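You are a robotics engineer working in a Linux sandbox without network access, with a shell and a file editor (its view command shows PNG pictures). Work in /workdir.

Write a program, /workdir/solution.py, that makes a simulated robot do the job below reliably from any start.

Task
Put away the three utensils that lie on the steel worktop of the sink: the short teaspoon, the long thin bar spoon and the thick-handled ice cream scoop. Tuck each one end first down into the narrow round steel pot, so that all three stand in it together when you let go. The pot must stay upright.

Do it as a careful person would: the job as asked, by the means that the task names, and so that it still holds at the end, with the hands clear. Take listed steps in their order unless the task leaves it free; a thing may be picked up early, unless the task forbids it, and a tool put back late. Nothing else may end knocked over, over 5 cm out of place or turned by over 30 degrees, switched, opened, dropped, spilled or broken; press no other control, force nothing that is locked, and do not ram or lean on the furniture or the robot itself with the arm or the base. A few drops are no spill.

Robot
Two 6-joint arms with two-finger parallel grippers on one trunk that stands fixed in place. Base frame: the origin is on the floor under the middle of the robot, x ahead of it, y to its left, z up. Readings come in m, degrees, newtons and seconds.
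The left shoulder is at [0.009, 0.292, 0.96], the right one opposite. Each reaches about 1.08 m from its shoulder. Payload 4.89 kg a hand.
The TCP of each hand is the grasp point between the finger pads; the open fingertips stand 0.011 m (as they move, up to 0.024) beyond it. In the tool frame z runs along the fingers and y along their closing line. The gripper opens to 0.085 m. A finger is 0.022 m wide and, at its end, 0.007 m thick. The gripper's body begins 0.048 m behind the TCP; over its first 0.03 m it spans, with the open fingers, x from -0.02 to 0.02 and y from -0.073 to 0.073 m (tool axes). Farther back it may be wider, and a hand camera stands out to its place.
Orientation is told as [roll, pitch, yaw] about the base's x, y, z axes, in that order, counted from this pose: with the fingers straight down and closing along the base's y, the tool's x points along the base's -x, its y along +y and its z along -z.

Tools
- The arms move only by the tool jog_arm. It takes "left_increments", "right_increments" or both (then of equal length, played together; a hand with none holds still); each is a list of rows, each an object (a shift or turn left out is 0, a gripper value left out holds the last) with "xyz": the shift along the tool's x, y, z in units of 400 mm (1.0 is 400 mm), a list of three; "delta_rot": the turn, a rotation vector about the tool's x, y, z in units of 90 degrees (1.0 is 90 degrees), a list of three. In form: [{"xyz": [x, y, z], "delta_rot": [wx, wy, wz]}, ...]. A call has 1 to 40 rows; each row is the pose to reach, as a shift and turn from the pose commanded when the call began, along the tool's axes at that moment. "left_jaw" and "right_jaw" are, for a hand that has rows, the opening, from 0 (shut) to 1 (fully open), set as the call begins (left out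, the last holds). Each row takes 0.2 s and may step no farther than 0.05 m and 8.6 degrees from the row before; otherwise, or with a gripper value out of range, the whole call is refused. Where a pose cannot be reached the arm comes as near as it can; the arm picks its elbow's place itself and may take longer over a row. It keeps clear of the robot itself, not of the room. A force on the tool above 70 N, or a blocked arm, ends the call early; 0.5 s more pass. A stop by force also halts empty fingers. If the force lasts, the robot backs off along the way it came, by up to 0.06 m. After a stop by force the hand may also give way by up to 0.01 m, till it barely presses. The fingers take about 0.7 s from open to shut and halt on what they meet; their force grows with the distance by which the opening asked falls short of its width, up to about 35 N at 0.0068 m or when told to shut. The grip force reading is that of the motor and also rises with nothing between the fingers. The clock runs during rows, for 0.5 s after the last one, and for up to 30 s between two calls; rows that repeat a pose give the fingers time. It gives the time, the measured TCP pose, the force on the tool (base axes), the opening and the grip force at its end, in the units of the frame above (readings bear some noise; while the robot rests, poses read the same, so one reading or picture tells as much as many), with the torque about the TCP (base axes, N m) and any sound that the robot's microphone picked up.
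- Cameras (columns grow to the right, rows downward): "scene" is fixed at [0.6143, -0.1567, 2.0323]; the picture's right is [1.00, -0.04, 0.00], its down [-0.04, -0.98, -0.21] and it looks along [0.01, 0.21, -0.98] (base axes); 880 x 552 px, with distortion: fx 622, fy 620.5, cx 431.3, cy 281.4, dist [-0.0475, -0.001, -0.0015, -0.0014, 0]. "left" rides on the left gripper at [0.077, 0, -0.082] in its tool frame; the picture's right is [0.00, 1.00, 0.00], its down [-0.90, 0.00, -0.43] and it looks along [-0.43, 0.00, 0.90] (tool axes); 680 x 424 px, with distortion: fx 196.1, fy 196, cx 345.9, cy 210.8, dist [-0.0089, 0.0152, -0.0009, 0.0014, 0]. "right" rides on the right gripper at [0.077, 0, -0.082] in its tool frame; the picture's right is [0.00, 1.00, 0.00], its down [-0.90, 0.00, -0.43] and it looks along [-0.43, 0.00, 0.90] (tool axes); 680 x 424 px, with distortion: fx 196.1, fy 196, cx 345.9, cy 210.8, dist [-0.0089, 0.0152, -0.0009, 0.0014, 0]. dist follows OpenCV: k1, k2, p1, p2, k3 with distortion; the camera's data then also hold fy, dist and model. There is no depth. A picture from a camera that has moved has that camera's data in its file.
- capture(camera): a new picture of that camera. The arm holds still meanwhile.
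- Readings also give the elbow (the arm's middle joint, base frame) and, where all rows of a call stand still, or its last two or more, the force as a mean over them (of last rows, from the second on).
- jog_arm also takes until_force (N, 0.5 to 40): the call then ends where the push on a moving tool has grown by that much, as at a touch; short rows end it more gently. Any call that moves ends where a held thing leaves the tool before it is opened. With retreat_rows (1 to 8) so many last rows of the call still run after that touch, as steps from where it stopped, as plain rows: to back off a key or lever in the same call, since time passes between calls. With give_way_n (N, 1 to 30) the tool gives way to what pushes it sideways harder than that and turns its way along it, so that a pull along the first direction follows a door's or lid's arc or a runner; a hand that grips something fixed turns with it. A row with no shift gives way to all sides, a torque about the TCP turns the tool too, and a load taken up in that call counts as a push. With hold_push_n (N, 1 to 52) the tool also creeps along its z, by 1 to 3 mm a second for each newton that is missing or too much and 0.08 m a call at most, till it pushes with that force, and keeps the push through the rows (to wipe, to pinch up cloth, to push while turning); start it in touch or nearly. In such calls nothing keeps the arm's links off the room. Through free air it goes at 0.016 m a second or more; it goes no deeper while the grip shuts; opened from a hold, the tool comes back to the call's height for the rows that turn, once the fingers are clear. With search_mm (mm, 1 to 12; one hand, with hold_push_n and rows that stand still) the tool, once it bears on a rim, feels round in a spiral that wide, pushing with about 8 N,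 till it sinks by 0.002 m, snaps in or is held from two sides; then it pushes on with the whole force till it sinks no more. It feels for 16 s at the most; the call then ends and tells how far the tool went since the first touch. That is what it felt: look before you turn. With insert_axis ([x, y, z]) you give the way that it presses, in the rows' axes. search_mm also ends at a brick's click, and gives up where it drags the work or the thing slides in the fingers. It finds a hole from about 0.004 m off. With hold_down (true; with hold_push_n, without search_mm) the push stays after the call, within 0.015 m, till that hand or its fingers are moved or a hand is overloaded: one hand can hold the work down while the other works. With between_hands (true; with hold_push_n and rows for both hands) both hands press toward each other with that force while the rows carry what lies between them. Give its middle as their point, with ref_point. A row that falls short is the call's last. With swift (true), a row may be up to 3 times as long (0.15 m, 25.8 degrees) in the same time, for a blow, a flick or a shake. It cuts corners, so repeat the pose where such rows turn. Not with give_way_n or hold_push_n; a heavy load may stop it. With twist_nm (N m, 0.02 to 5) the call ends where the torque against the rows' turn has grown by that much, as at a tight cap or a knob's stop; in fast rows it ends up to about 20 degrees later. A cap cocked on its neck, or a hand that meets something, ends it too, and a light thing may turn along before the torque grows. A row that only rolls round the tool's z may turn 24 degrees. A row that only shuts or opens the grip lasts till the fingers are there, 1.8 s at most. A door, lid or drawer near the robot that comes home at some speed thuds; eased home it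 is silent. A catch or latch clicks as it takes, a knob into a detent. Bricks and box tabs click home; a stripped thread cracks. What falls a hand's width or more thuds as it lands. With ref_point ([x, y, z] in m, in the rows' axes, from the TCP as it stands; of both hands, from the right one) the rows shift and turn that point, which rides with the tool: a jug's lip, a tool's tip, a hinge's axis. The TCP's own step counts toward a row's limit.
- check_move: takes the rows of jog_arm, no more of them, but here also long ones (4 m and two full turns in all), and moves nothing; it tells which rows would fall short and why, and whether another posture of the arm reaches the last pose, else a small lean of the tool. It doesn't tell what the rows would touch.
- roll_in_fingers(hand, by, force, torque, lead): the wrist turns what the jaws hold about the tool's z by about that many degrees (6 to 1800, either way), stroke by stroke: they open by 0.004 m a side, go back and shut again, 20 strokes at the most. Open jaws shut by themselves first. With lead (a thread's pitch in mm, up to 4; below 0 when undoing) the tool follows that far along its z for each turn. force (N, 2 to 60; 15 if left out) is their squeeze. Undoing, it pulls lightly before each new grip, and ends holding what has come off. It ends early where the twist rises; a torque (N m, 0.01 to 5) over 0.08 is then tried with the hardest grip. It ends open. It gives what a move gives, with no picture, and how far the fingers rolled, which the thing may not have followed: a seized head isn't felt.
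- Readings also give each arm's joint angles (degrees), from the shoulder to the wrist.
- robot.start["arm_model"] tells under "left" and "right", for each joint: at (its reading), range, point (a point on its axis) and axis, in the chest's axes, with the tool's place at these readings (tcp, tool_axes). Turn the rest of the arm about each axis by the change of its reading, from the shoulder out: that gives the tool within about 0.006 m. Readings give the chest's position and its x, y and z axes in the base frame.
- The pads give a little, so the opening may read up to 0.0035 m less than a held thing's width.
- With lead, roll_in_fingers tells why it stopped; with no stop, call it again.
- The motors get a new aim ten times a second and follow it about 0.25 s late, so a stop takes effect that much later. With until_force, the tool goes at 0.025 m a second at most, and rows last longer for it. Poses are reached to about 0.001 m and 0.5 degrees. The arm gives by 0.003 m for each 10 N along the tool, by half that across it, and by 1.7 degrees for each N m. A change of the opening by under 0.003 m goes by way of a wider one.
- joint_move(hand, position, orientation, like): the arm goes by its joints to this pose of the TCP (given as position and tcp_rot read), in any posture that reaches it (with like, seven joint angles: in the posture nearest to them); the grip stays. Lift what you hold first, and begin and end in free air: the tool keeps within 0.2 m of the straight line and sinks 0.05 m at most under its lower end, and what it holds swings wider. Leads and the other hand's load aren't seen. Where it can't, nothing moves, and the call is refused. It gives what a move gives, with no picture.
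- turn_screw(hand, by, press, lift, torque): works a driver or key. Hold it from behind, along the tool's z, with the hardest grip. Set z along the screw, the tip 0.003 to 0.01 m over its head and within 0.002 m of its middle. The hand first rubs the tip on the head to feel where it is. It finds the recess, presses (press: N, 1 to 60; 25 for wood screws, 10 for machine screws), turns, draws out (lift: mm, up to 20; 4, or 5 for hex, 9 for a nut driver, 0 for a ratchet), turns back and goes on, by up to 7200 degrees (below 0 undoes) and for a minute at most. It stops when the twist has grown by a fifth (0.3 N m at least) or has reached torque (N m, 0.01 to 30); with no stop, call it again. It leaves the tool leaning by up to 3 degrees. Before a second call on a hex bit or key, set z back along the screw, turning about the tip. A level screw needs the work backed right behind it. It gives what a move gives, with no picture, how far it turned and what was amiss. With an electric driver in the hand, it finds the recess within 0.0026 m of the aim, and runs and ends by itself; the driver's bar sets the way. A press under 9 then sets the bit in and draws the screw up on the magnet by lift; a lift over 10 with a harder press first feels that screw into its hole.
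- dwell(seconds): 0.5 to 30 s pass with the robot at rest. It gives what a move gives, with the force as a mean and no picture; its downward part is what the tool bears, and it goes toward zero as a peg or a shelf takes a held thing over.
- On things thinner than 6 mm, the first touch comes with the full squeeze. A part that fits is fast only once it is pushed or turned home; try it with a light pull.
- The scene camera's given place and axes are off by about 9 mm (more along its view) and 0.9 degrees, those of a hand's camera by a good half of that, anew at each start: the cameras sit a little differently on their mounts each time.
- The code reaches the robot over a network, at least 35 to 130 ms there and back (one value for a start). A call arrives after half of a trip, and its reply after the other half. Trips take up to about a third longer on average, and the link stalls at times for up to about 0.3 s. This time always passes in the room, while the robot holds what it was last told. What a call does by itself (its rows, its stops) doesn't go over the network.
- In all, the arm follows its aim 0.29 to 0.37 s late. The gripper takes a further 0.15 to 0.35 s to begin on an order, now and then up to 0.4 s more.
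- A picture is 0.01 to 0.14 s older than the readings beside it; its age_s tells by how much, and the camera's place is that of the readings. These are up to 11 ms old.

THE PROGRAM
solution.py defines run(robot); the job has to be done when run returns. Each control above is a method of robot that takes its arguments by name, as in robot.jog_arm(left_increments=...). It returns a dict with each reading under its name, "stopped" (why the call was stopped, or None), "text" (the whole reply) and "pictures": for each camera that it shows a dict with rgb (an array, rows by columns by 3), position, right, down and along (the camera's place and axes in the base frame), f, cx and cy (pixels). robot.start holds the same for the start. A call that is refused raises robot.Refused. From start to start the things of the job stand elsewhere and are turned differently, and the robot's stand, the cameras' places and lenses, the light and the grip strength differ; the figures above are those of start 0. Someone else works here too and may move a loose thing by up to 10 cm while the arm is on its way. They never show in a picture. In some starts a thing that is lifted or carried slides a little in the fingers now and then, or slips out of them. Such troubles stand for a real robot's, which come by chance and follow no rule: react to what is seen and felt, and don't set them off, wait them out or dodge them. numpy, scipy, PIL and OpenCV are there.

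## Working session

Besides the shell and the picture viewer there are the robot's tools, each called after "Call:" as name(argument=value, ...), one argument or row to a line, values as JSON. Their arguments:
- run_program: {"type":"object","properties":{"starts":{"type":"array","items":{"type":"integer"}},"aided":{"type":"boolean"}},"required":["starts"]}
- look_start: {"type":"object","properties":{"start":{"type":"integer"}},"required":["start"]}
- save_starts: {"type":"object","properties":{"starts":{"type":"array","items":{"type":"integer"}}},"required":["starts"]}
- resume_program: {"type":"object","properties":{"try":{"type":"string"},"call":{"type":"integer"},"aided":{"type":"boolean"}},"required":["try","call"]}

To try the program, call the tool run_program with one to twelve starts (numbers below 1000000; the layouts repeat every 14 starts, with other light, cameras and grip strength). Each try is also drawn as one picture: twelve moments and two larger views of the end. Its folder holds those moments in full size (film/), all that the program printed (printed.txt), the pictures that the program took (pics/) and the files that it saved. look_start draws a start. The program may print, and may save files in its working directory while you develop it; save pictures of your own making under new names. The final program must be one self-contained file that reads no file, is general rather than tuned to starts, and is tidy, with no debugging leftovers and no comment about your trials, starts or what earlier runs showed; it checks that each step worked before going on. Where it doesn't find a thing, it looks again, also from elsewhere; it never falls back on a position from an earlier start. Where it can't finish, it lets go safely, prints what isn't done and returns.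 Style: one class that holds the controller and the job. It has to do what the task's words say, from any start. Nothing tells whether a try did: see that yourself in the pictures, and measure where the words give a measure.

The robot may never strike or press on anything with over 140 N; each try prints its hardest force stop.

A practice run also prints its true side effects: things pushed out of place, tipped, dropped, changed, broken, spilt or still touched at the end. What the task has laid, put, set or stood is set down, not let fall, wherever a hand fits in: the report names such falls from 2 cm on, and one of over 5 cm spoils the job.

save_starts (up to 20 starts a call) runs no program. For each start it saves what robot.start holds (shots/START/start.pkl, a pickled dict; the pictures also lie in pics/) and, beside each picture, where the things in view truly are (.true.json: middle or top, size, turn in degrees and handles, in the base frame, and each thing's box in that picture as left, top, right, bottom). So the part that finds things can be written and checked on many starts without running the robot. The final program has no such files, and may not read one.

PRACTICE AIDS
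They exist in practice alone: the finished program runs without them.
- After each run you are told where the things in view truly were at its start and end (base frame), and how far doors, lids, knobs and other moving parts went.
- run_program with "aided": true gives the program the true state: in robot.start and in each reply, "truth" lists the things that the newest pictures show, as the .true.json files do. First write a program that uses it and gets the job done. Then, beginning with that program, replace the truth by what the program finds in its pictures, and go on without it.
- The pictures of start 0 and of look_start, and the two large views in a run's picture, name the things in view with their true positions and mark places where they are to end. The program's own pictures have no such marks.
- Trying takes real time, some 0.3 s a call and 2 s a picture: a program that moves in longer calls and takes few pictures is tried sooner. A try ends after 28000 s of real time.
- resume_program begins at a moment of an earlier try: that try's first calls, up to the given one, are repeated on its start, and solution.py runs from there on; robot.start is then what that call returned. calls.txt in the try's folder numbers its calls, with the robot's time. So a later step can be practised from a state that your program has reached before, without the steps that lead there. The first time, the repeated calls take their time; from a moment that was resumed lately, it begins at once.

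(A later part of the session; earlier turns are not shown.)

```bash
cd /workdir/dev; sed -n 361,700p p4_job.py; cat ob.py pr.sh
```

```text
        self.pot_checked = bool(self.pot_views)

    def seek_outside(self, item):
        """Looks whether a utensil that was left in the pot lies on the worktop after all.

        If it shows neither in the pot nor outside, the others hide it.
        """
        stray = Record(**{**vars(item), "state": "missing", "fallen": True, "pose": laid_flat(self.where(item))})
        for view in self.pot_views[:2]:
            self.note(view, stray, [found for found in self.candidates(view, stray) if found.score > SURE], True)
        if stray.state == "lying" or not item.shown:
            stray.error = ROUGH
            with suppress(LookupError):
                self.find(stray, NEAR, 1 if item.shown else 4)
                if stray.score > SURE + 0.08 * item.shown:
                    vars(item).update(vars(stray))

    # ------------------------------------------------------------ picking up and laying down

    def holds_that_fit(self, item):
        """The hands and holds with which a utensil could go into the pot, and a cost of each."""
        room, costs, fitting = self.room(without=item), {}, []
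        for hand, hold in itertools.product(HANDS, holds_for_pot(item.shape, item.fallen)):
            if (hand, hold.kind) not in costs:
                costs[hand, hold.kind] = plan_insertion(self.arms[hand], item.shape, hold.tool, hold.width, room).cost
            fitting.append((costs[hand, hold.kind] + hold.cost, hand, hold))
        if min(costs.values()) == np.inf:
            self.pot_touched()
            raise RuntimeError(f"no way into the pot for the {item.shape.name}")
        return [choice for choice in fitting if choice[0] < np.inf]

    def any_holds(self, item):
        holds = holds_for_shifting(item.shape, item.fallen)
        return [(hold.cost, hand, hold) for hand, hold in itertools.product(HANDS, holds)]

    def hold_costs(self, item, choices, poses, later=False):
        """The cost of picking a utensil up by each of the choices from each of the poses.

        With later, those that go in before it are taken to lean out of the pot, whichever way.
        """
        room = self.room(without=item)
        for other in itertools.takewhile(lambda other: later and other is not item, self.utensils):
            if other.state != "standing":
                room.balls.append(fall_zone(other.shape, room.pot))
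        return np.array([cost + item.tried_holds.count((hand, hold.kind))
                         + grasp_cost(self.arms[hand], poses @ hold.tool, hold.width, room)
                         for cost, hand, hold in choices])

    def resting_places(self, item):
        """Free poses for a utensil within the part of the worktop that is known to bear things, and a cost of each."""
        low, high = (limit(self.supported, 0) for limit in (np.min, np.max))
        poses = lying(*self.rng.uniform([low[0], low[1], 0], [high[0], high[1], 2 * np.pi], (3000, 3)).T)
        balls = carry(poses, item.shape.balls)
        free = clearance(balls, item.shape.radii, self.room(without=item), False)
        inside = np.min([balls[..., 0] - low[0] - 0.03, balls[..., 1] - low[1], high[1] - balls[..., 1]], (0, 2))
        away = flat_distance(place(poses), place(self.where(item)))
        cost = lack(free, 0.06, 0.02) + lack(inside, 0.04, 0.025) + 5 * away
        best = [i for i in np.argsort(cost)[:700] if free[i] > 0.01]
        return poses[best], cost[best]

    def move_aside(self, item, choices, worth):
        """Moves a utensil to where it lies well for one of the choices, if that costs less than worth."""
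        poses, onward = self.resting_places(item)
        onward += self.hold_costs(item, choices, poses, later=True).min(0)
        others = self.any_holds(item)
        here = self.hold_costs(item, others, item.pose[None])[:, 0]
        best = np.argsort(here)[:20]
        totals = here[best] + (self.hold_costs(item, [others[i] for i in best], poses) + onward).min(1)
        if totals.min() < worth:
            self.pick_up(item, *others[best[totals.argmin()]][1:])
            self.lay_down(poses, onward)
        return totals.min() < worth

    def fetch(self, item):
        """Picks a utensil up for the pot or, if it lies badly for that, moves it to where it lies well."""
        self.find(item, NEAR)
        choices = self.holds_that_fit(item)
        direct, detour = self.hold_costs(item, choices, item.pose[None])[:, 0], 6
        if (direct.min() > min(choice[0] for choice in choices) + detour
                and self.move_aside(item, choices, direct.min() - detour)):
            return
        if direct.min() == np.inf:
            item.error = ROUGH
            raise RuntimeError(f"the {item.shape.name} cannot be got at")
        self.pick_up(item, *choices[direct.argmin()][1:])

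    def pick_up(self, item, hand, hold):
        item.tried_holds.append((hand, hold.kind))
        self.park(OTHER[hand])
        opening = hold.width + PLAY
        self.travel(hand, item.pose @ hold.tool @ pose(-0.07 * EZ), opening + 0.02)
        for back in (0.07, 0.03):
            before = item.pose
            self.observe(hand, item, place(item.pose))
            grasp = item.pose @ hold.tool
            if not item.shown:
                item.state, item.error = "missing", np.inf
                raise RuntimeError(f"the {item.shape.name} is not where it was")
            if (flat_distance(place(grasp), place(before @ hold.tool)) > back / 3 or item.error > NEAR
                    or grasp_cost(self.arms[hand], grasp, hold.width, self.room(hand, item)) == np.inf):
                raise RuntimeError(f"the {item.shape.name} lies otherwise than planned for")
            if back > 0.03:
                self.shift(hand, grasp @ pose(-0.03 * EZ), gap=opening)
        if not (self.reach_worktop(hand, grasp, opening) and self.close_on(item, hand, hold)):
            self.set_fingers(hand, opening)
            self.shift(hand, grasp @ pose(-0.06 * EZ))
            item.failed_places.append(carry(item.pose, item.shape.ends))
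            item.state, item.error, item.fallen = "missing", np.inf, True
            raise RuntimeError(f"the fingers did not get the {item.shape.name}")
        self.shift(hand, pose(0.04 * EZ) @ self.tool(hand), 0.01)

    def reach_worktop(self, hand, grasp, opening):
        """Feels for the worktop with the open fingers and stops just off it; tells if nothing was in the way."""
        depth = (lowest_corner(grasp, opening) - WORKTOP + 0.002) / -grasp[2, 2]
        if (self.shift(hand, grasp @ pose(-0.012 * EZ), 0.005, touch=3)
                or self.shift(hand, grasp @ pose(depth * EZ), 0.002, touch=3)):
            height = lowest_corner(self.tool(hand), opening) - WORKTOP
            if height > 0.004:
                return False
            grasp = pose(height * EZ) @ grasp
        for _ in range(3):
            self.shift(hand, grasp, 0.003)
            if abs(self.tool(hand)[2, 3] - grasp[2, 3]) < 0.0005:
                break
        return True

    def close_on(self, item, hand, hold):
        """Shuts the fingers and makes the utensil the load, if they hold it at the place that was meant."""
        self.set_fingers(hand, 0)
        if abs(self.gap(hand) - hold.width) > 0.0015 + 0.15 * hold.width:
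            return False
        item.pose = item.taken = np.linalg.inv(self.tool(hand)) @ laid_flat(self.tool(hand) @ np.linalg.inv(hold.tool))
        item.state, item.error, item.hand, item.width, item.balks = "held", 0, hand, self.gap(hand), 0
        self.load = item
        return True

    def unload(self, in_pot):
        """Notes that the load is out of the hand, in the pot or on the worktop, and returns it."""
        item, self.load, self.snags = self.load, None, []
        T, height = self.where(item), self.foot(item)[2] - WORKTOP - POT_FLOOR - item.shape.radii[0]
        item.error, item.shown = ROUGH, False
        if in_pot:
            item.state, item.pose = "standing", np.linalg.inv(self.pot.pose) @ pose(-height * EZ) @ T
            self.pot_touched()
        else:
            item.state, item.pose = "lying", laid_flat(T)
        return item

    def let_go(self, in_pot):
        item = self.unload(in_pot)
        self.set_fingers(item.hand, item.shape.release if in_pot else item.width + PLAY)
        self.shift(item.hand, self.tool(item.hand) @ pose(-0.06 * EZ), 0.008)

    def lose_load(self):
        foot = self.foot(self.load)
        if max(foot[2], self.tool(self.load.hand)[2, 3]) > WORKTOP + POT_HEIGHT:
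            self.pot_touched()
        item = self.unload(flat_distance(foot, place(self.pot.pose)) < POT_RADIUS + 0.01 and foot[2] > WORKTOP + 0.003
                           and self.where(self.load)[2, 0] > 0.7)
        if item.state == "lying":
            item.state, item.error, item.fallen = "missing", np.inf, True
        self.set_fingers(item.hand, item.width + PLAY)
        raise RuntimeError(f"the {item.shape.name} slipped out")

    def lay_down(self, poses, costs):
        """Lays the load on the worktop at the best of these poses."""
        item, hand = self.load, self.load.hand
        self.park(OTHER[hand])
        arm, tools = self.arms[hand], poses @ np.linalg.inv(item.taken)
        costs = (costs + grasp_cost(arm, tools, item.width, self.room(hand))
                 + 0.3 * joint_travel(arm, self.tool(hand), tools))
        for goal in tools[np.argsort(costs)[:min(8, np.isfinite(costs).sum())]]:
            if legs := self.route(hand, pose(0.045 * EZ) @ goal):
                break
        else:
            raise RuntimeError(f"no place to lay the {item.shape.name} down")
        self.follow(hand, legs)
        if not self.shift(hand, pose(0.008 * EZ) @ goal, 0.005, touch=3):
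            self.shift(hand, pose(-0.003 * EZ) @ goal, 0.002, touch=3)
        item.pose = item.taken
        self.let_go(in_pot=False)
        item.error = 0.01

    def set_down_here(self):
        """Lowers the load just as it is held until it rests on something, and lets go of it."""
        hand, height = self.load.hand, carry(self.where(self.load), self.load.shape.balls)[:, 2].min() - WORKTOP
        self.shift(hand, pose(-height * EZ) @ self.tool(hand), 0.005, touch=3)
        self.let_go(in_pot=False)

    # ------------------------------------------------------------ into the pot

    def plan_way_in(self, guess=None):
        """The load's way into the pot, near to guess if that will do, with its tool poses from the floor up."""
        item, room = self.load, self.room(self.load.hand)
        room.balls += [(room.pot + snag[None], np.array([0.004])) for snag in self.snags]
        grasp = np.linalg.inv(item.pose)
        plan = plan_insertion(self.arms[item.hand], item.shape, grasp, item.width, room, guess)
        if plan.cost == np.inf:
            if guess is not None:
                return self.plan_way_in()
            raise RuntimeError(f"no way into the pot for the {item.shape.name} as it is held")
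        way = way_into_pot(item.shape, room.pot, plan.values[None])[:, 0]
        plan.tools, plan.feet = way @ grasp, carry(way, item.shape.ends)[:, 0] - room.pot
        return plan

    def wait_near(self, tool, reach, room):
        """Brings the load to within reach of a tool pose, where it has room even if it has swung in the fingers."""
        hand, across = self.load.hand, np.linspace(-1, 1, 9)
        shares = grid(across, across, across[4:])
        T, load = pose(reach * shares) @ tool, self.load_balls(hand, SWAY)
        free, slack = free_space(self.arms[hand], T, self.load.width, room, load)
        cost = (lack(free, 0.02, 0.005) + lack(slack, 5 * DEG, 2 * DEG) + 4 * np.linalg.norm(shares, axis=1)
                + lack(carry(T, load[0])[..., 0].mean(1), 0.68, 0.04))
        self.travel(hand, T[cost.argmin()])

    def stand_back(self):
        """Takes the load out of the way of a view into the pot."""
        hand = self.load.hand
        room = self.room(hand)
        room.posts.append((room.pot, 0.1, np.inf))
        self.wait_near(self.tool(hand), 0.2, room)

    def line_up(self, plan):
        """Brings the load's foot just over the mouth while the free hand watches, and returns the plan from there."""
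        item, earlier, side = self.load, [], None
        for tolerance in np.linspace(0.005, 0.012, 8):
            mouth = place(self.pot.pose) + (POT_HEIGHT + 0.025) * EZ
            if side is None and (len(earlier) == 3 or not self.go_to_see(mouth, earlier, plan.tools)):
                break
            side = self.track_load(side)
            if not item.shown:
                side = None
                continue
            miss = self.foot(item) - place(self.pot.pose) - plan.feet[-2]
            if np.linalg.norm(miss) < tolerance:
                plan.tools = pose(place(self.tool(item.hand)) - miss - place(plan.tools[-2])) @ plan.tools
                return plan
            plan = self.plan_way_in(plan.values)
            self.travel(item.hand, plan.tools[-2], sway=0)
        self.pot_touched()
        raise RuntimeError(f"the {item.shape.name} was not seen in line with the pot")

    def stand_in_pot(self):
        item, hand = self.load, self.load.hand
        item.balks += 1
        self.park(OTHER[hand])
        plan = self.plan_way_in()
        self.wait_near(plan.tools[-1], 0.08, self.room(hand))
        plan = self.line_up(plan)
        entry, end = plan.tools[4], plan.tools[0]
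        if item.shape.sink == 0:
            end = pose(-0.004 * EZ) @ end
        self.shift(hand, plan.tools[-2])
        stages = (entry, 0.004), (straight(end, entry)([0.1])[0], 0.003), (end, 0.0015)
        met = any(self.shift(hand, goal, step, touch=2.5) for goal, step in stages)
        if met and self.foot(item)[2] - WORKTOP > min(plan.feet[0, 2] + 0.012 * item.balks + 0.005, 0.05):
            self.snags.append(self.foot(item) - place(self.pot.pose) - 0.005 * EZ)
            self.pot_touched()
            if self.tool(hand)[2, 3] < entry[2, 3]:
                self.shift(hand, entry, 0.005)
            self.shift(hand, plan.tools[-1], 0.008)
            raise RuntimeError(f"the {item.shape.name} caught on the way in")
        self.let_go(in_pot=True)

    # ------------------------------------------------------------ the whole

    def keep_accessible(self, item):
        """A step toward having a utensil where the others cannot shut it in; tells when there is no more to do."""
        if self.load:
            self.lay_down(*self.resting_places(self.load))
        self.find(item, ROUGH)
        if self.hold_costs(item, self.any_holds(item), item.pose[None], later=True).min() < 3:
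            return True
        self.find(item, NEAR)
        return not self.move_aside(item, self.holds_that_fit(item), np.inf)

    def put_away(self, item):
        """A step toward having a utensil stand in the pot; tells when it does."""
        if item.state == "standing":
            return True
        if not self.load:
            self.fetch(item)
        elif self.load is item and item.balks < 3:
            self.stand_in_pot()
        else:
            self.lay_down(*self.resting_places(self.load))
        return False

    def persist(self, step, item, limit):
        """Repeats a step until it is through, a thing cannot be found or the same trouble keeps coming back."""
        troubles = []
        for _ in range(limit):
            try:
                if not self.pot_checked:
                    self.check_pot()
                elif step(item):
                    return
            except self.setbacks as trouble:
                print(trouble)
                troubles.append(str(trouble))
                if isinstance(trouble, LookupError) or troubles.count(str(trouble)) > 4:
                    return

    def finish(self):
        """Lays down what is still in a hand, takes the hands away and tells what is not done."""
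        for attempt in range(6):
            try:
                if self.load and attempt < 3:
                    self.lay_down(*self.resting_places(self.load))
                elif self.load:
                    self.set_down_here()
                for hand in sorted(HANDS, key=lambda _: self.rng.random()):
                    self.park(hand)
                break
            except self.setbacks as trouble:
                print(trouble)
        for item in self.utensils:
            if item.state != "standing":
                print(f"Not done: the {item.shape.name} is not in the pot.")
            elif not (item.shown and self.pot_checked):
                print(f"Not confirmed: the {item.shape.name} was let go in the pot, but could not be seen there.")

    def run(self):
        self.take_stock()
        for item in self.utensils[1:]:
            self.persist(self.keep_accessible, item, 6)
        for item in 2 * self.utensils:
            self.persist(self.put_away, item, 24)
        self.finish()


def run(robot):
    Job(robot).run()
import sys,glob,pickle; sys.path.insert(0,'/workdir/dev')
from sol import *
import sol
np.set_printoptions(precision=2,suppress=True,linewidth=200)
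SH={t.name:t for t in (POT,)+UTENSILS}
COL=dict(zip(SH,((0,255,0),(0,255,255),(0,0,255),(255,0,255))))
S0=pickle.load(open('/workdir/shots/0/start.pkl','rb'))
def folder(run):
    r,_,s=str(run).partition('.')
    return glob.glob(f'/workdir/runs/{int(r):03d}_start{s or "*"}')[0]
def load_obs(run,n=None,which='before'):
    f=run if n is None else f'{folder(run)}/obs{int(n):03d}.pkl'
    d=pickle.load(open(f,'rb')); d['pic']['rgb']=cv2.imdecode(d['pic']['rgb'],1)
    job=Job.__new__(Job); s=d[which]
    job.now=s['now']; job.arms={h:read_arm(S0,h) for h in HANDS}; job.mounts=s['mounts']
    job.items=[Record(shape=t,**{'fallen':False,**s['items'][t.name]}) for t in (POT,)+UTENSILS]; job.pot,*job.utensils=job.items
    job.by={i.shape.name:i for i in job.items}
    job.load=job.by[s['load']] if s['load'] else None; job.pot_views=[]; job.pot_checked=s.get('checked',True); job.snags=[]
    job.spots=grid(np.arange(0.6,1.25,0.01),np.arange(-0.6,0.8,0.01),[WORKTOP])[None]; job.orange=np.zeros(job.spots.shape[:2])
    job.robot=Record(capture=lambda camera:dict(pictures={camera:d['pic']})); job.rng=np.random.default_rng(0)
    return job,d
def load_fit(run,n=None):
    d=pickle.load(open(run if n is None else f'{folder(run)}/fit{int(n):03d}.pkl','rb')); vs=[]
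    for v in d['views']:
        rgb=cv2.imdecode(v['rgb'],1); e=edge_field(rgb,0.8)
        vs.append(Record(**{**v,'rgb':rgb,'clear':cv2.imdecode(v['clear'],0).astype(np.float32)},edges=e,soft_edges=cv2.GaussianBlur(e,(0,0),1.5)))
    d['views']=vs; return d
def count(run): return len(glob.glob(f'{folder(run)}/obs*.pkl'))
def overlay(im,view,thing,T,k,col,o=(0,0)):
    for a,b in (project(view,contour(thing,T[None],place(view.pose)))[0]-o+0.5)*k-0.5:
        m=(a+b)/2
        if np.abs(m).max()<1e4: cv2.circle(im,tuple(np.rint(m*16).astype(int).tolist()),16,col,-1,cv2.LINE_AA,4)
def base(v,k,around=None,size=None,gamma=0.7,mask=True):
    rgb=(255*(v.rgb[...,::-1]/255)**gamma); x=y=0
    if mask: rgb=rgb+(1-v.clear[...,None])*[35,0,0]
    rgb=rgb.clip(0,255).astype(np.uint8)
    if around is not None:
        c=project(v,around); x=int(np.clip(c[0]-size[0]/2,0,rgb.shape[1]-size[0])); y=int(np.clip(c[1]-size[1]/2,0,rgb.shape[0]-size[1])); rgb=rgb[y:y+size[1],x:x+size[0]]
    return cv2.resize(rgb,None,fx=k,fy=k,interpolation=cv2.INTER_CUBIC),np.array([x,y])
def shot(job,d,k=2,around=None,size=(200,150)):
    v=job.view(d['cam']); im,o=base(v,k,around,size)
    for it in job.items:
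        if it.pose is not None: overlay(im,v,it.shape,job.where(it),k,COL[it.shape.name] if it.shown else (255,128,0),o)
    return im
def sheet(ims,cols,name='/workdir/m0.png'):
    while len(ims)%cols: ims.append(np.zeros_like(ims[0]))
    cv2.imwrite(name,np.vstack([np.hstack(ims[i:i+cols]) for i in range(0,len(ims),cols)]))
def label(im,s): im=im.copy(); cv2.putText(im,s,(5,20),0,0.6,(255,255,255),2); return im
if __name__=='__main__':
    mode=sys.argv[1]; ims=[]
    for a in sys.argv[2:]:
        run,n=a.split(':')
        if mode=='fit':
            d=load_fit(run,n); T=d['result']['pose']; th=SH[d['name']]
            for v in d['views']:
                im,o=base(v,2,np.array(d['truth']['pot']['centre'])+0.07*EZ if d['kind']=='fit_standing' else place(T),(200,200)); overlay(im,v,th,T,2,COL[d['name']],o); ims.append(label(im,a))
            continue
        job,d=load_obs(run,n,'after'); tool=job.tool(d['cam'])
        im=shot(job,d,2,place(job.pot.pose)+0.11*EZ,(200,200)) if mode=='pot' else shot(job,d,2,place(tool)+tool[:3,0]*0.03,(200,400)) if mode=='hand' else shot(job,d,1)
        ims.append(label(im,a))
    sheet(ims,min(len(ims),2 if mode=='full' else 4))
#!/bin/sh
# compact print: drops the repeated standing reports in obs lines
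sed -E '/^  obs/ s/(\| )?[ibt]:s d\[[^]]*\] a[0-9]+ az-?[0-9]+ el[0-9]+ ?//g; /^  obs/ s/(\| )?[ibt]:s az-?[0-9]+ el[0-9]+ ?//g' /workdir/runs/$(printf %03d ${1%.*})_start${1#*.}/printed.txt | cut -c1-210
```

```bash
cd /workdir/dev; sh pr.sh 25.39; echo ------; sh pr.sh 25.41
```

```text
ready p:l e35 | i:l e35 | b:l e35 | t:l e35 ['p0.71/0.45', 'i0.68/0.42', 'b0.87/0.87', 't0.80/0.47']
  obs000 [3] t=20.0 left p:l e3 | t:l e5  b0.04/0.37 t0.19/0.72 p0.07/0.91
CHECKED p:l e3 | t:l e5 truth pot None
  obs001 [5] t=29.4 left p:l e3 | i:l e3  p0.49 i0.19/0.63
PICK ice cream scoop right (0.028, 4, False) cost 0.0 t=29.4
  obs002 [8] t=56.7 right i:l e2  b0.19/0.40 i0.75
  obs003 [10] t=62.4 right i:l e22  b0.14/0.20 i0.05/0.55
the ice cream scoop lies otherwise than planned for
  obs004 [12] t=71.1 right i:l e2  i0.85/0.85
the ice cream scoop cannot be got at
  obs005 [14] t=93.4 right i:l e3  b0.13/0.42 i0.85/0.85
the ice cream scoop cannot be got at
  obs006 [16] t=118.2 right i:l e3  b0.08/0.38 i0.86/0.86
the ice cream scoop cannot be got at
  obs007 [18] t=142.7 right i:l e3  b0.12/0.38 i0.83/0.83
the ice cream scoop cannot be got at
  obs008 [20] t=169.3 right i:l e3  b0.09/0.39 i0.85/0.85
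the ice cream scoop cannot be got at
  obs009 [22] t=195.6 right i:l e4 | b:l e22  i0.80/0.80 b0.08/0.50
  obs010 [24] t=206.0 right i:l e3 | b:l e22 | t:l e5  i0.51 t0.48 b0.27/0.47
  obs011 [26] t=213.1 right p:l e3 | i:l e3 | t:l e5  p0.65 i0.64 t0.50 b0.39/0.39
  obs012 [30] t=234.3 right b:l e3  b0.84/0.84
PICK bar spoon left (0.02, 0, False) cost 0.0 t=234.3
  obs013 [33] t=255.8 left b:l e2 | t:l e5  t0.65 b0.84
  obs014 [35] t=258.0 left b:l e2 | t:l e5  t0.57 b0.81
  width 0.0041
  plan cost 0.2 lean 31 dir -0 tool az -36 el 26 v [-27, 1, 28, 0, 3, -2] foot z 0.008
  obs015 [44] t=282.2 right p:l e3 | b:h | t:l e5  p0.80 t0.85
    fit000 held bar 0.65 [0.58, 0.67]  [0, 0, -1, -1, 0, 4]
  plan cost 0.2 lean 31 dir -0 tool az -37 el 26 v [-27, 0, 28, 0, 5, -2] foot z 0.008
  obs016 [47] t=286.5 right p:l e3 | b:h | t:l e5  p0.76 t0.89
    fit001 held bar 0.67 [0.59, 0.7]  [2, 0, -1, -1, 0, 2]
    [52] t=302.2 left rows 11 pos [0.9639, 0.0766, 1.0658] F [0.3, -0.3, 0.2] gap 0.0041 :: stopped in row 8 (left hand):  
UNLOAD in pot [52] foot [-27.  -0.   7.]
  obs017 [57] t=316.8 left p:l e5 | i:l e3 | t:l e5  i0.67 t0.71 p0.76
  obs018 [59] t=319.7 left p:l e5 | t:l e5  t0.64 p0.82
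    fit002 standing bar 0.70 [0.7, 0.66]  
CHECKED p:l e5 | b:s az-4 el56 | t:l e5 truth pot None
PICK teaspoon left (0.008, 8, False) cost 0.8 t=319.7
  obs019 [62] t=351.8 left | t:l e2  t0.78
  obs020 [64] t=353.9 left | t:l e2  t0.70
  width 0.006
LAY DOWN
UNLOAD [72] foot [ 81. 230.   2.]
PICK teaspoon left (0.008, 20, False) cost 0.3 t=375.3
  obs021 [76] t=382.9 left | t:l e2  t0.80
  obs022 [78] t=385.0 left | t:l e2  t0.76
  width 0.0058
  plan cost 2.2 lean 6 dir 176 tool az -10 el 18 v [13, 13, 7, 13, 2, 13] foot z 0.045
  obs023 [89] t=413.6 right p:l e5 | t:h  p0.84
    fit003 held tea 0.52 [0.43, 0.54]  [-1, 1, 1, 1, 0, -1]
  plan cost 2.2 lean 6 dir 178 tool az -8 el 16 v [13, 13, 7, 14, 1, 14] foot z 0.045
  obs024 [92] t=416.2 right p:l e5 | t:h  p0.80
    fit004 held tea 0.39 [0.29, 0.42]  [1, 0, -1, 1, 0, 7]
UNLOAD in pot [97] foot [13. 13. 44.]
  obs025 [102] t=439.5 right p:l e6 | i:l e3  i0.62 p0.83
  obs026 [104] t=443.0 right p:l e6  p0.80
    fit005 standing bar 0.58 [0.59, 0.53]  
    fit006 standing tea 0.52 [0.41, 0.45]  
CHECKED p:l e6 | b:s az-4 el58 | t:s az-14 el59 truth pot None
PICK ice cream scoop right (0.028, 12, False) cost 0.1 t=443.0
  obs027 [106] t=475.8 right i:l e2  i0.84
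  obs028 [108] t=477.9 right i:l e2  i0.83
  width 0.0183
  plan cost 4.9 lean 5 dir -4 tool az -2 el 16 v [-10, -19, -3, -20, -4, -11] foot z 0.016
  obs029 [116] t=501.4 left p:l e4 | i:h  p0.80
    fit007 held ice 0.58 [0.47, 0.66]  [1, 0, 1, -1, 0, 4]
  plan cost 4.7 lean 6 dir -9 tool az -3 el 18 v [-11, -19, -2, -21, -2, -12] foot z 0.016
  obs030 [119] t=504.7 left p:l e4 | i:h  p0.74
    fit008 held ice 0.63 [0.47, 0.76]  [2, 0, 1, 1, 0, 0]
    [124] t=519.0 right rows 10 pos [0.9119, 0.0446, 1.0432] F [1.1, 0.0, 0.7] gap 0.0183 :: stopped in row 8 (right hand): 
UNLOAD in pot [124] foot [-10. -19.  17.]
  obs031 [129] t=531.4 left p:l e5  p0.70
  obs032 [131] t=536.6 left p:l e5  p0.74
    fit009 standing ice 0.59 [0.59, 0.41]  
    fit010 standing bar 0.72 [0.67, 0.67]  
    fit011 standing tea 0.43 [0.4, 0.11]  
  obs033 [133] t=554.3 left  i0.05/0.25
CHECKED i:s az10 el70 | b:s az-4 el57 | t:s az-14 el60 truth pot None
END t 575.8 cpu 319 {'pot': 'lying', 'ice cream scoop': 'standing', 'bar spoon': 'standing', 'teaspoon': 'standing'}
------
ready p:l e35 | i:l e35 | b:l e35 | t:l e35 ['p0.78/0.49', 'i0.69/0.68', 'b0.74/0.74', 't0.65/0.56']
  obs000 [3] t=20.6 left p:l e3 | i:l e4 | b:l e7  i0.48/0.63 b0.59/0.62 p0.89/0.89
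CHECKED p:l e3 | i:l e4 | b:l e7 truth pot None
PICK ice cream scoop left (-0.03, -8, False) cost 0.1 t=20.6
  obs001 [6] t=41.2 left p:l e3 | i:l e22 | b:l e3  p0.58 b0.55 i0.48/0.71
the ice cream scoop lies otherwise than planned for
  obs002 [8] t=45.7 left p:l e3 | i:l e3  p0.60 i0.67/0.59
PICK ice cream scoop left (0.0, -8, False) cost 0.1 t=45.7
  obs003 [10] t=56.6 left i:l e3  i0.73
  obs004 [12] t=58.7 left i:l e2  i0.75
  width 0.0224
LAY DOWN
UNLOAD [20] foot [-221. -226.   13.]
PICK ice cream scoop left (0.028, 4, False) cost 0.0 t=84.5
  obs005 [24] t=91.0 left i:l e2 | b:l e3 | t:l e7  b0.67 t0.61/0.61 i0.83
  obs006 [26] t=94.2 left i:l e2 | b:l e3 | t:l e7  b0.69 t0.61 i0.76
  width 0.0183
  plan cost 1.0 lean 21 dir 0 tool az -1 el 25 v [-19, -2, 13, -2, 2, -1] foot z 0.016
  obs007 [35] t=118.6 right p:l e3 | i:h | b:l e3 | t:l e7  p0.70 b0.46 t0.65
    fit000 held ice 0.51 [0.35, 0.58]  [4, 1, 0, 0, 0, 3]
  plan cost 0.7 lean 25 dir -2 tool az -2 el 29 v [-18, -3, 20, -4, 2, 5] foot z 0.016
  obs008 [38] t=121.9 right p:l e3 | i:h | b:l e3 | t:l e7  p0.70 b0.44 t0.65
    fit001 held ice 0.61 [0.45, 0.67]  [6, 1, -1, -1, 0, 5]
    [43] t=136.4 left rows 10 pos [1.0126, 0.1872, 1.0376] F [0.3, 1.3, 0.7] gap 0.0183 :: stopped in row 9 (left hand):  
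UNLOAD in pot [43] foot [-18.  -2.  15.]
  obs009 [49] t=154.6 left p:l e4  p0.73
  obs010 [51] t=157.6 left p:l e4  p0.69
    fit002 standing ice 0.78 [0.77, 0.7]  
CHECKED p:l e4 | i:s az-3 el59 truth pot None
PICK bar spoon left (0.055, 0, False) cost 0.0 t=157.6
  obs011 [54] t=181.7 left | b:l e2  b0.58/0.58
  obs012 [56] t=187.3 left  b0.11/0.25
the bar spoon is not where it was
  obs013 [58] t=193.3 left | t:l e6  t0.44 b0.44/0.43
  obs014 [62] t=213.0 left  b0.29/0.19
  obs015 [64] t=219.7 left  b0.36/0.30
  obs016 [66] t=226.8 left | t:l e3  t0.48 b0.28/0.27
  obs017 [68] t=233.4 left p:l e4  p0.67 b0.37/0.37
  obs018 [70] t=240.2 left  b0.33/0.33
  obs019 [72] t=248.5 left | t:l e3  t0.99 b0.28/0.17
  obs020 [74] t=258.1 left  b0.21/0.19
  obs021 [76] t=264.7 left  b0.23/0.18
  obs022 [78] t=274.0 left p:l e4  p0.71 b0.16/0.13
the bar spoon was not found
PICK teaspoon left (0.008, 20, False) cost 0.3 t=274.0
  obs023 [80] t=288.4 left | t:l e2  t0.61
  obs024 [82] t=290.4 left | t:l e2  t0.69
  width 0.006
  plan cost 2.3 lean 6 dir -180 tool az -8 el 18 v [16, 21, 10, 21, -1, 17] foot z 0.045
  obs025 [90] t=314.0 right p:l e4 | t:h  p0.71
    fit003 held tea 0.49 [0.63, 0.28]  [1, 0, 0, -2, 0, -14]
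  plan cost 2.1 lean 6 dir -180 tool az -8 el 20 v [14, 21, 9, 21, 0, 18] foot z 0.044
  obs026 [93] t=316.4 right p:l e4 | t:h  p0.71
    fit004 held tea 0.44 [0.42, 0.39]  [1, 0, 1, 1, 0, -2]
UNLOAD in pot [98] foot [13. 21. 43.]
  obs027 [103] t=339.3 right p:l e4  p0.68
  obs028 [105] t=342.5 right p:l e4  p0.47/0.47
    fit005 standing ice 0.65 [0.66, 0.55]  
    fit006 standing tea 0.42 [0.44, 0.23]  
  obs029 [108] t=368.2 left  t0.14/0.34
CHECKED i:s az-2 el61 | t:s az-30 el54 truth pot None
  obs030 [110] t=373.6 left  b0.23/0.18
  obs031 [115] t=395.5 left | b:l e22  b0.66/0.66
  obs032 [117] t=402.0 left | b:l e4  b0.53/0.53
PICK bar spoon left (0.02, 0, False) cost 0.0 t=402.0
  obs033 [120] t=423.8 left | b:l e2  b0.56/0.57
  obs034 [122] t=429.4 left | b:l e2  b0.49/0.49
  width 0.004
  plan cost 4.0 lean 14 dir -21 tool az -43 el 13 v [-27, 13, -5, 5, -13, 3] foot z 0.008
  obs035 [131] t=459.9 right p:l e4 | b:h  p0.49
    fit007 held bar 0.60 [0.68, 0.51]  [2, 0, -1, -1, 0, 4]
  plan cost 4.0 lean 13 dir -20 tool az -43 el 13 v [-25, 14, -5, 7, -14, 2] foot z 0.008
  obs036 [134] t=464.1 right p:l e4 | b:h  p0.53
    fit008 held bar 0.58 [0.64, 0.49]  [2, 0, -1, -1, 0, 3]
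    [139] t=479.1 left rows 10 pos [0.9828, 0.2019, 1.0837] F [1.5, -0.3, 0.9] gap 0.004 :: stopped in row 6 (left hand):  
UNLOAD in pot [139] foot [-24.  12.  11.]
  obs037 [144] t=491.0 right p:l e5  p0.53/0.53
  obs038 [146] t=494.2 right p:l e5  p0.62
    fit009 standing ice 0.50 [0.44, 0.46]  
    fit010 standing bar 0.56 [0.53, 0.55]  
    fit011 standing tea 0.48 [0.51, 0.06]  
  obs039 [149] t=532.6 left  t0.16/0.44
CHECKED i:s az-14 el60 | b:s az-22 el71 | t:s az-0 el61 truth pot None
END t 537.8 cpu 221 {'pot': 'lying', 'ice cream scoop': 'standing', 'bar spoon': 'standing', 'teaspoon': 'standing'}
```

```bash
cd /workdir/dev; python ob.py full 25.39:2 25.39:3 25.39:4 25.39:5 25.39:9 25.39:12; cp /workdir/m0.png /workdir/m1.png;  python ob.py full 25.41:11 25.41:12 25.41:13 25.41:14 25.41:17 25.41:31; ls /workdir/runs/025_start39 | head -30; cat /workdir/runs/025_start39/*.txt | head -5
```

```text
calls.txt
film
film.png
fit000.pkl
fit001.pkl
fit002.pkl
fit003.pkl
fit004.pkl
fit005.pkl
fit006.pkl
fit007.pkl
fit008.pkl
fit009.pkl
fit010.pkl
fit011.pkl
obs000.pkl
obs001.pkl
obs002.pkl
obs003.pkl
obs004.pkl
obs005.pkl
obs006.pkl
obs007.pkl
obs008.pkl
obs009.pkl
obs010.pkl
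obs011.pkl
obs012.pkl
obs013.pkl
obs014.pkl
1 15.3 s jog_arm
2 20.0 s jog_arm
3 20.1 s capture
4 29.4 s jog_arm
5 29.5 s capture
```

View /workdir/m1.png

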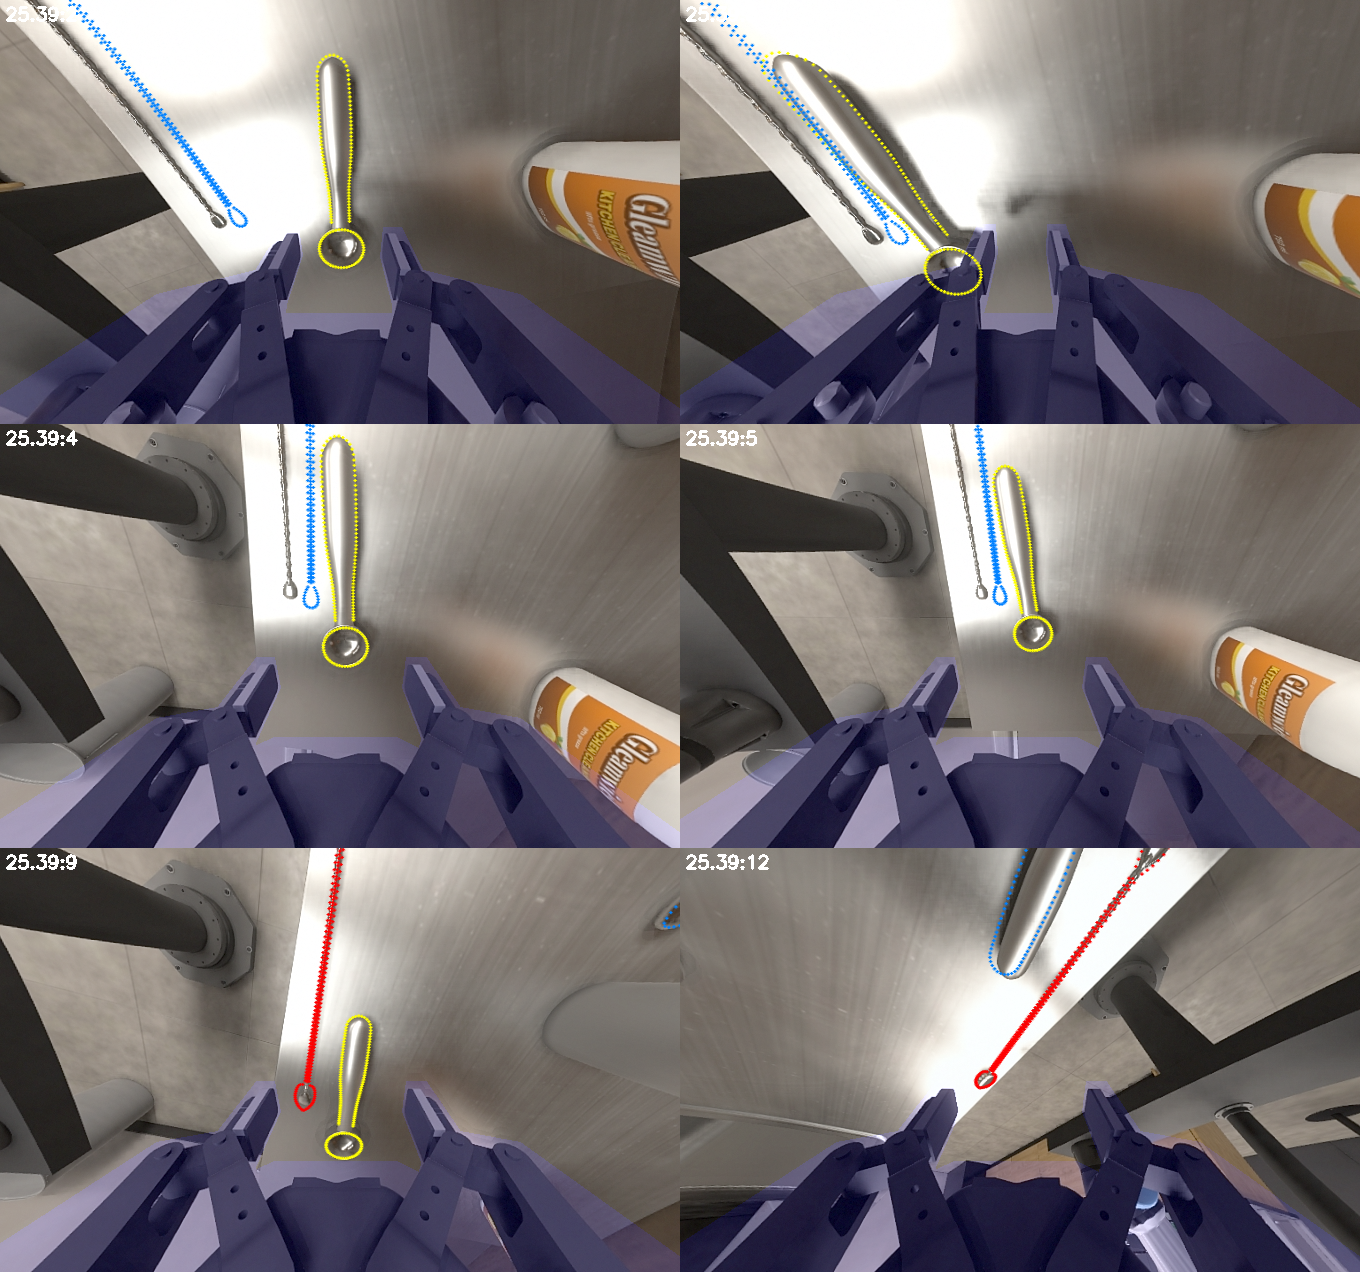

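View /workdir/m0.png

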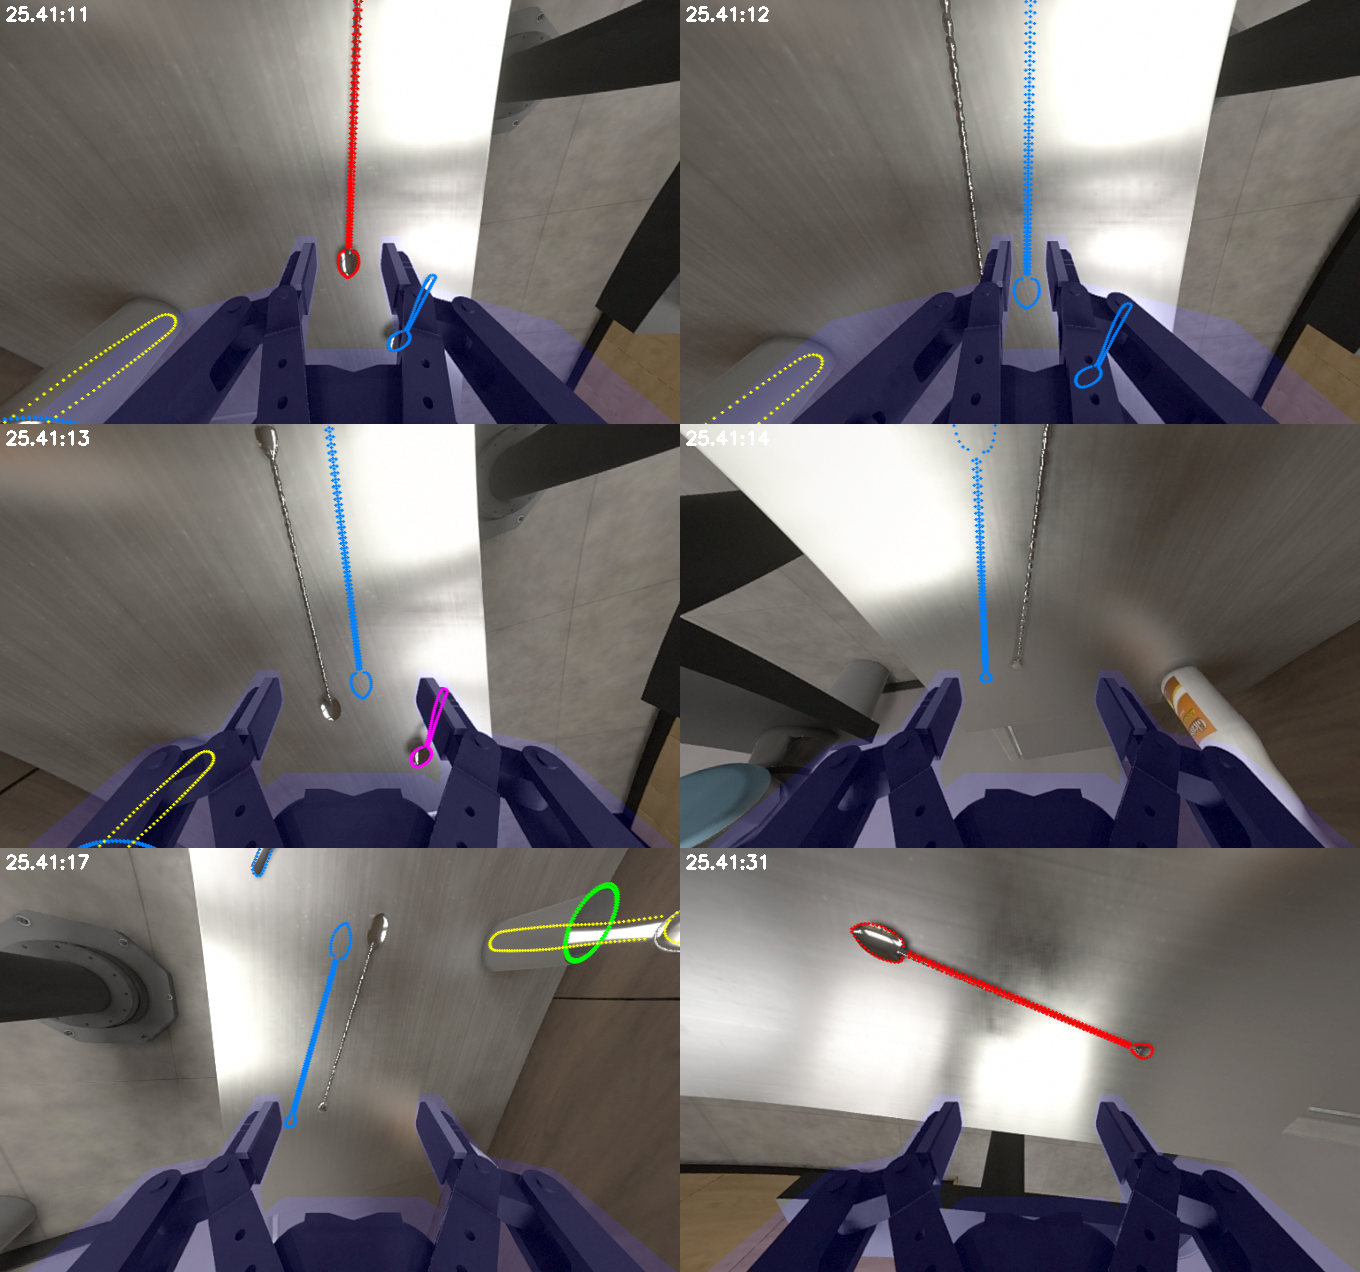

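```bash
cd /workdir/dev; cat lyeval.py; cat lyparts.py; cat lyflip.py | head -40; ls /workdir/runs | wc -l; ls /workdir/runs/*/obs*.pkl | wc -l
```

```text
# lying fits on logged pictures with truth: score at the true place and best false score nearby
import sys,glob,pickle,multiprocessing as mp
from sol import *
cv2.setNumThreads(1)
SH={t.name:t for t in UTENSILS}; SH['steel spoon pot']=POT
s0=pickle.load(open('/workdir/shots/0/start.pkl','rb')); ARMS={h:read_arm(s0,h) for h in HANDS}
def tool_of(now,h): return pose(now[f'{h}_position'],Rotation.from_euler('xyz',now[f'{h}_tcp_rot'],degrees=True).as_matrix()@FINGERS_DOWN)
def view_of(d):
    s=d['after']; h=d['cam']; now=s['now']; pic=dict(d['pic']); pic['rgb']=cv2.imdecode(pic['rgb'],1); v=make_view(pic)
    for hh in HANDS:
        tool=tool_of(now,hh); gap=float(np.clip(now[f'{hh}_finger_gap'],0,FULL_GAP))
        if hh==h: v.pose=tool@s['mounts'][h]; cover_fingers(v,tool,gap)
        else:
            _,c,r=posture(ARMS[hh],np.delete(now[f'{hh}_joint angles'],2)*DEG); b=np.vstack(hand_balls(gap)); cover(v,np.vstack([c,carry(tool,b[:,:3])]),np.r_[r,b[:,3]])
    return v
def one(f):
    d=pickle.load(open(f,'rb')); out=[]
    if d['cam']=='scene': return out
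    v=view_of(d); tr=d['truth']; P={}
    for k,th in SH.items():
        t=tr.get(k)
        if t and t['centre'][2]<0.965-(k!='steel spoon pot')*0.035 and t['centre'][2]>0.9: P[k]=lying(*t['centre'][:2],0 if th is POT else t['yaw']*DEG)
    for k,T in P.items():
        th=SH[k]; vv=Record(**{**vars(v),'clear':v.clear.copy()})
        for o,To in P.items():
            if o!=k and th is not POT: cover(vv,carry(To,SH[o].balls),SH[o].radii)
        for o,it in d['after']['items'].items():
            if it['state']=='held': cover(vv,carry(tool_of(d['after']['now'],it.get('hand') or d['after']['hand'])@it['pose'],SH[o].balls),SH[o].radii)
            if it['state']=='standing' and it['shown']: cover(vv,carry(d['after']['items']['pot']['pose']@it['pose'],SH[o].balls),SH[o].radii)
        if d['after']['load']==k: continue
        seen=match(vv,th,T[None])[1][0]@th.weights; dist=np.linalg.norm(place(T)-place(v.pose))
        if seen<0.45 or dist>0.55: continue
        f0=fit_lying(vv,th,T); fs=search(vv,th,place(T),(0.14,0.14))
        err=lambda g: flat_distance(carry(g.pose,th.ends),carry(T,th.ends)).max()
        good=[g for g in fs if err(g)<0.015]; bad=[g for g in fs if flat_distance(place(g.pose),place(T))>0.04]; near=[g for g in fs if err(g)>=0.015 and flat_distance(place(g.pose),place(T))<=0.04]
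        out.append(dict(f=f[14:-4],k=k,tilt=tr[k]['tilt'],seen=seen,dist=dist,true=f0.score,err=err(f0),found=max([g.score for g in good],default=0),bad=max([g.score for g in bad],default=0),near=max([g.score for g in near],default=0)))
    return out
if __name__=='__main__':
    files=sorted(sum((glob.glob(f'/workdir/runs/{a}*/obs*.pkl') for a in sys.argv[1:]),[]))
    with mp.Pool(2) as p: R=sum(p.map(one,files),[])
    pickle.dump(R,open('/tmp/ly.pkl','wb'))
    for k in SH:
        r=[x for x in R if x['k']==k]; g=lambda n:np.array([x[n] for x in r])
        print(k,len(r)); 
        for n in('true','found','bad','near'): print('  ',n,np.percentile(g(n),[0,5,25,50,75,95,100]).round(2))
        print('   err',np.percentile(g('err')*1000,[50,75,95,100]).round(1))
        for x in r:
            if x['true']<0.45 or x['bad']>0.55 or x['found']<x['true']-0.2 or x['near']>x['true']-0.05: print('      ',x['f'],' '.join(f'{n} {x[n]:.2f}' for n in('tilt','seen','dist','true','found','bad','near')),f"err {x['err']*1000:.0f}")
from lyeval import *
from ob import overlay, sheet, folder
import sol
np.set_printoptions(precision=2,suppress=True)
ims=[]
for a in sys.argv[1:]:
    run,n,k=a.split(':'); k=[x for x in SH if x[0]==k][0]; th=SH[k]
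    d=pickle.load(open(f'{folder(run)}/obs{int(n):03d}.pkl','rb')); v=view_of(d); t=d['truth'][k]; T=lying(*t['centre'][:2],0 if th is POT else t['yaw']*DEG)
    for blur in (0.8,1.2,1.6):
        v.edges=edge_field(v.rgb,blur); f0=fit_lying(v,th,T)
        P=pose(f0.values[3]*(carry(T,th.outline[:,0,:3]).mean(0)-place(v.pose)))@f0.pose
        f,s=match(v,th,P[None]); c,ar=match(v,th.halo,P[None]); print(a,blur,round(f0.score,2),(f/np.maximum(s,.1))[0],s[0],(c/np.maximum(ar,.3))[0])
    half=0.16; x,y=np.meshgrid(np.arange(-half,half,0.0002),np.arange(-0.02,0.02,0.0002)); px=project(v,carry(P,np.dstack([x,y,0*x+0.004]).reshape(-1,3))).reshape(x.shape+(2,))
    ims.append(cv2.remap(v.rgb,px.astype(np.float32),None,cv2.INTER_CUBIC)[...,::-1])
sheet(ims,1)
from lyeval import *
OV=pose(0.009*EZ)@turned(4.5*DEG*EY)@turned(np.pi*EX)@pose(-0.007*EZ)
for f in sorted(glob.glob('/workdir/runs/00[56]*/obs*.pkl')):
    d=pickle.load(open(f,'rb')); t=d['truth'].get('teaspoon')
    if not t or d['after']['load']=='teaspoon' or not 0.9<t['centre'][2]<0.925: continue
    v=view_of(d); T=lying(*t['centre'][:2],t['yaw']*DEG); dist=np.linalg.norm(place(T)-place(v.pose))
    if match(v,TEASPOON,T[None])[1].mean()<0.6 or dist>0.4: continue
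    a,b=fit_lying(v,TEASPOON,T),fit_lying(v,TEASPOON,T,OV)
    e=lambda g:(carry(np.linalg.inv(T),carry(g.pose,np.array([[0,0,.007]])))[0,:2]*1000).round().tolist()
    print(f[14:-4],t['tilt'],f'dist {dist:.2f} up {a.score:.2f} {e(a)} over {b.score:.2f} {e(b)}  diff {b.score-a.score:+.2f}')
74
1701
```

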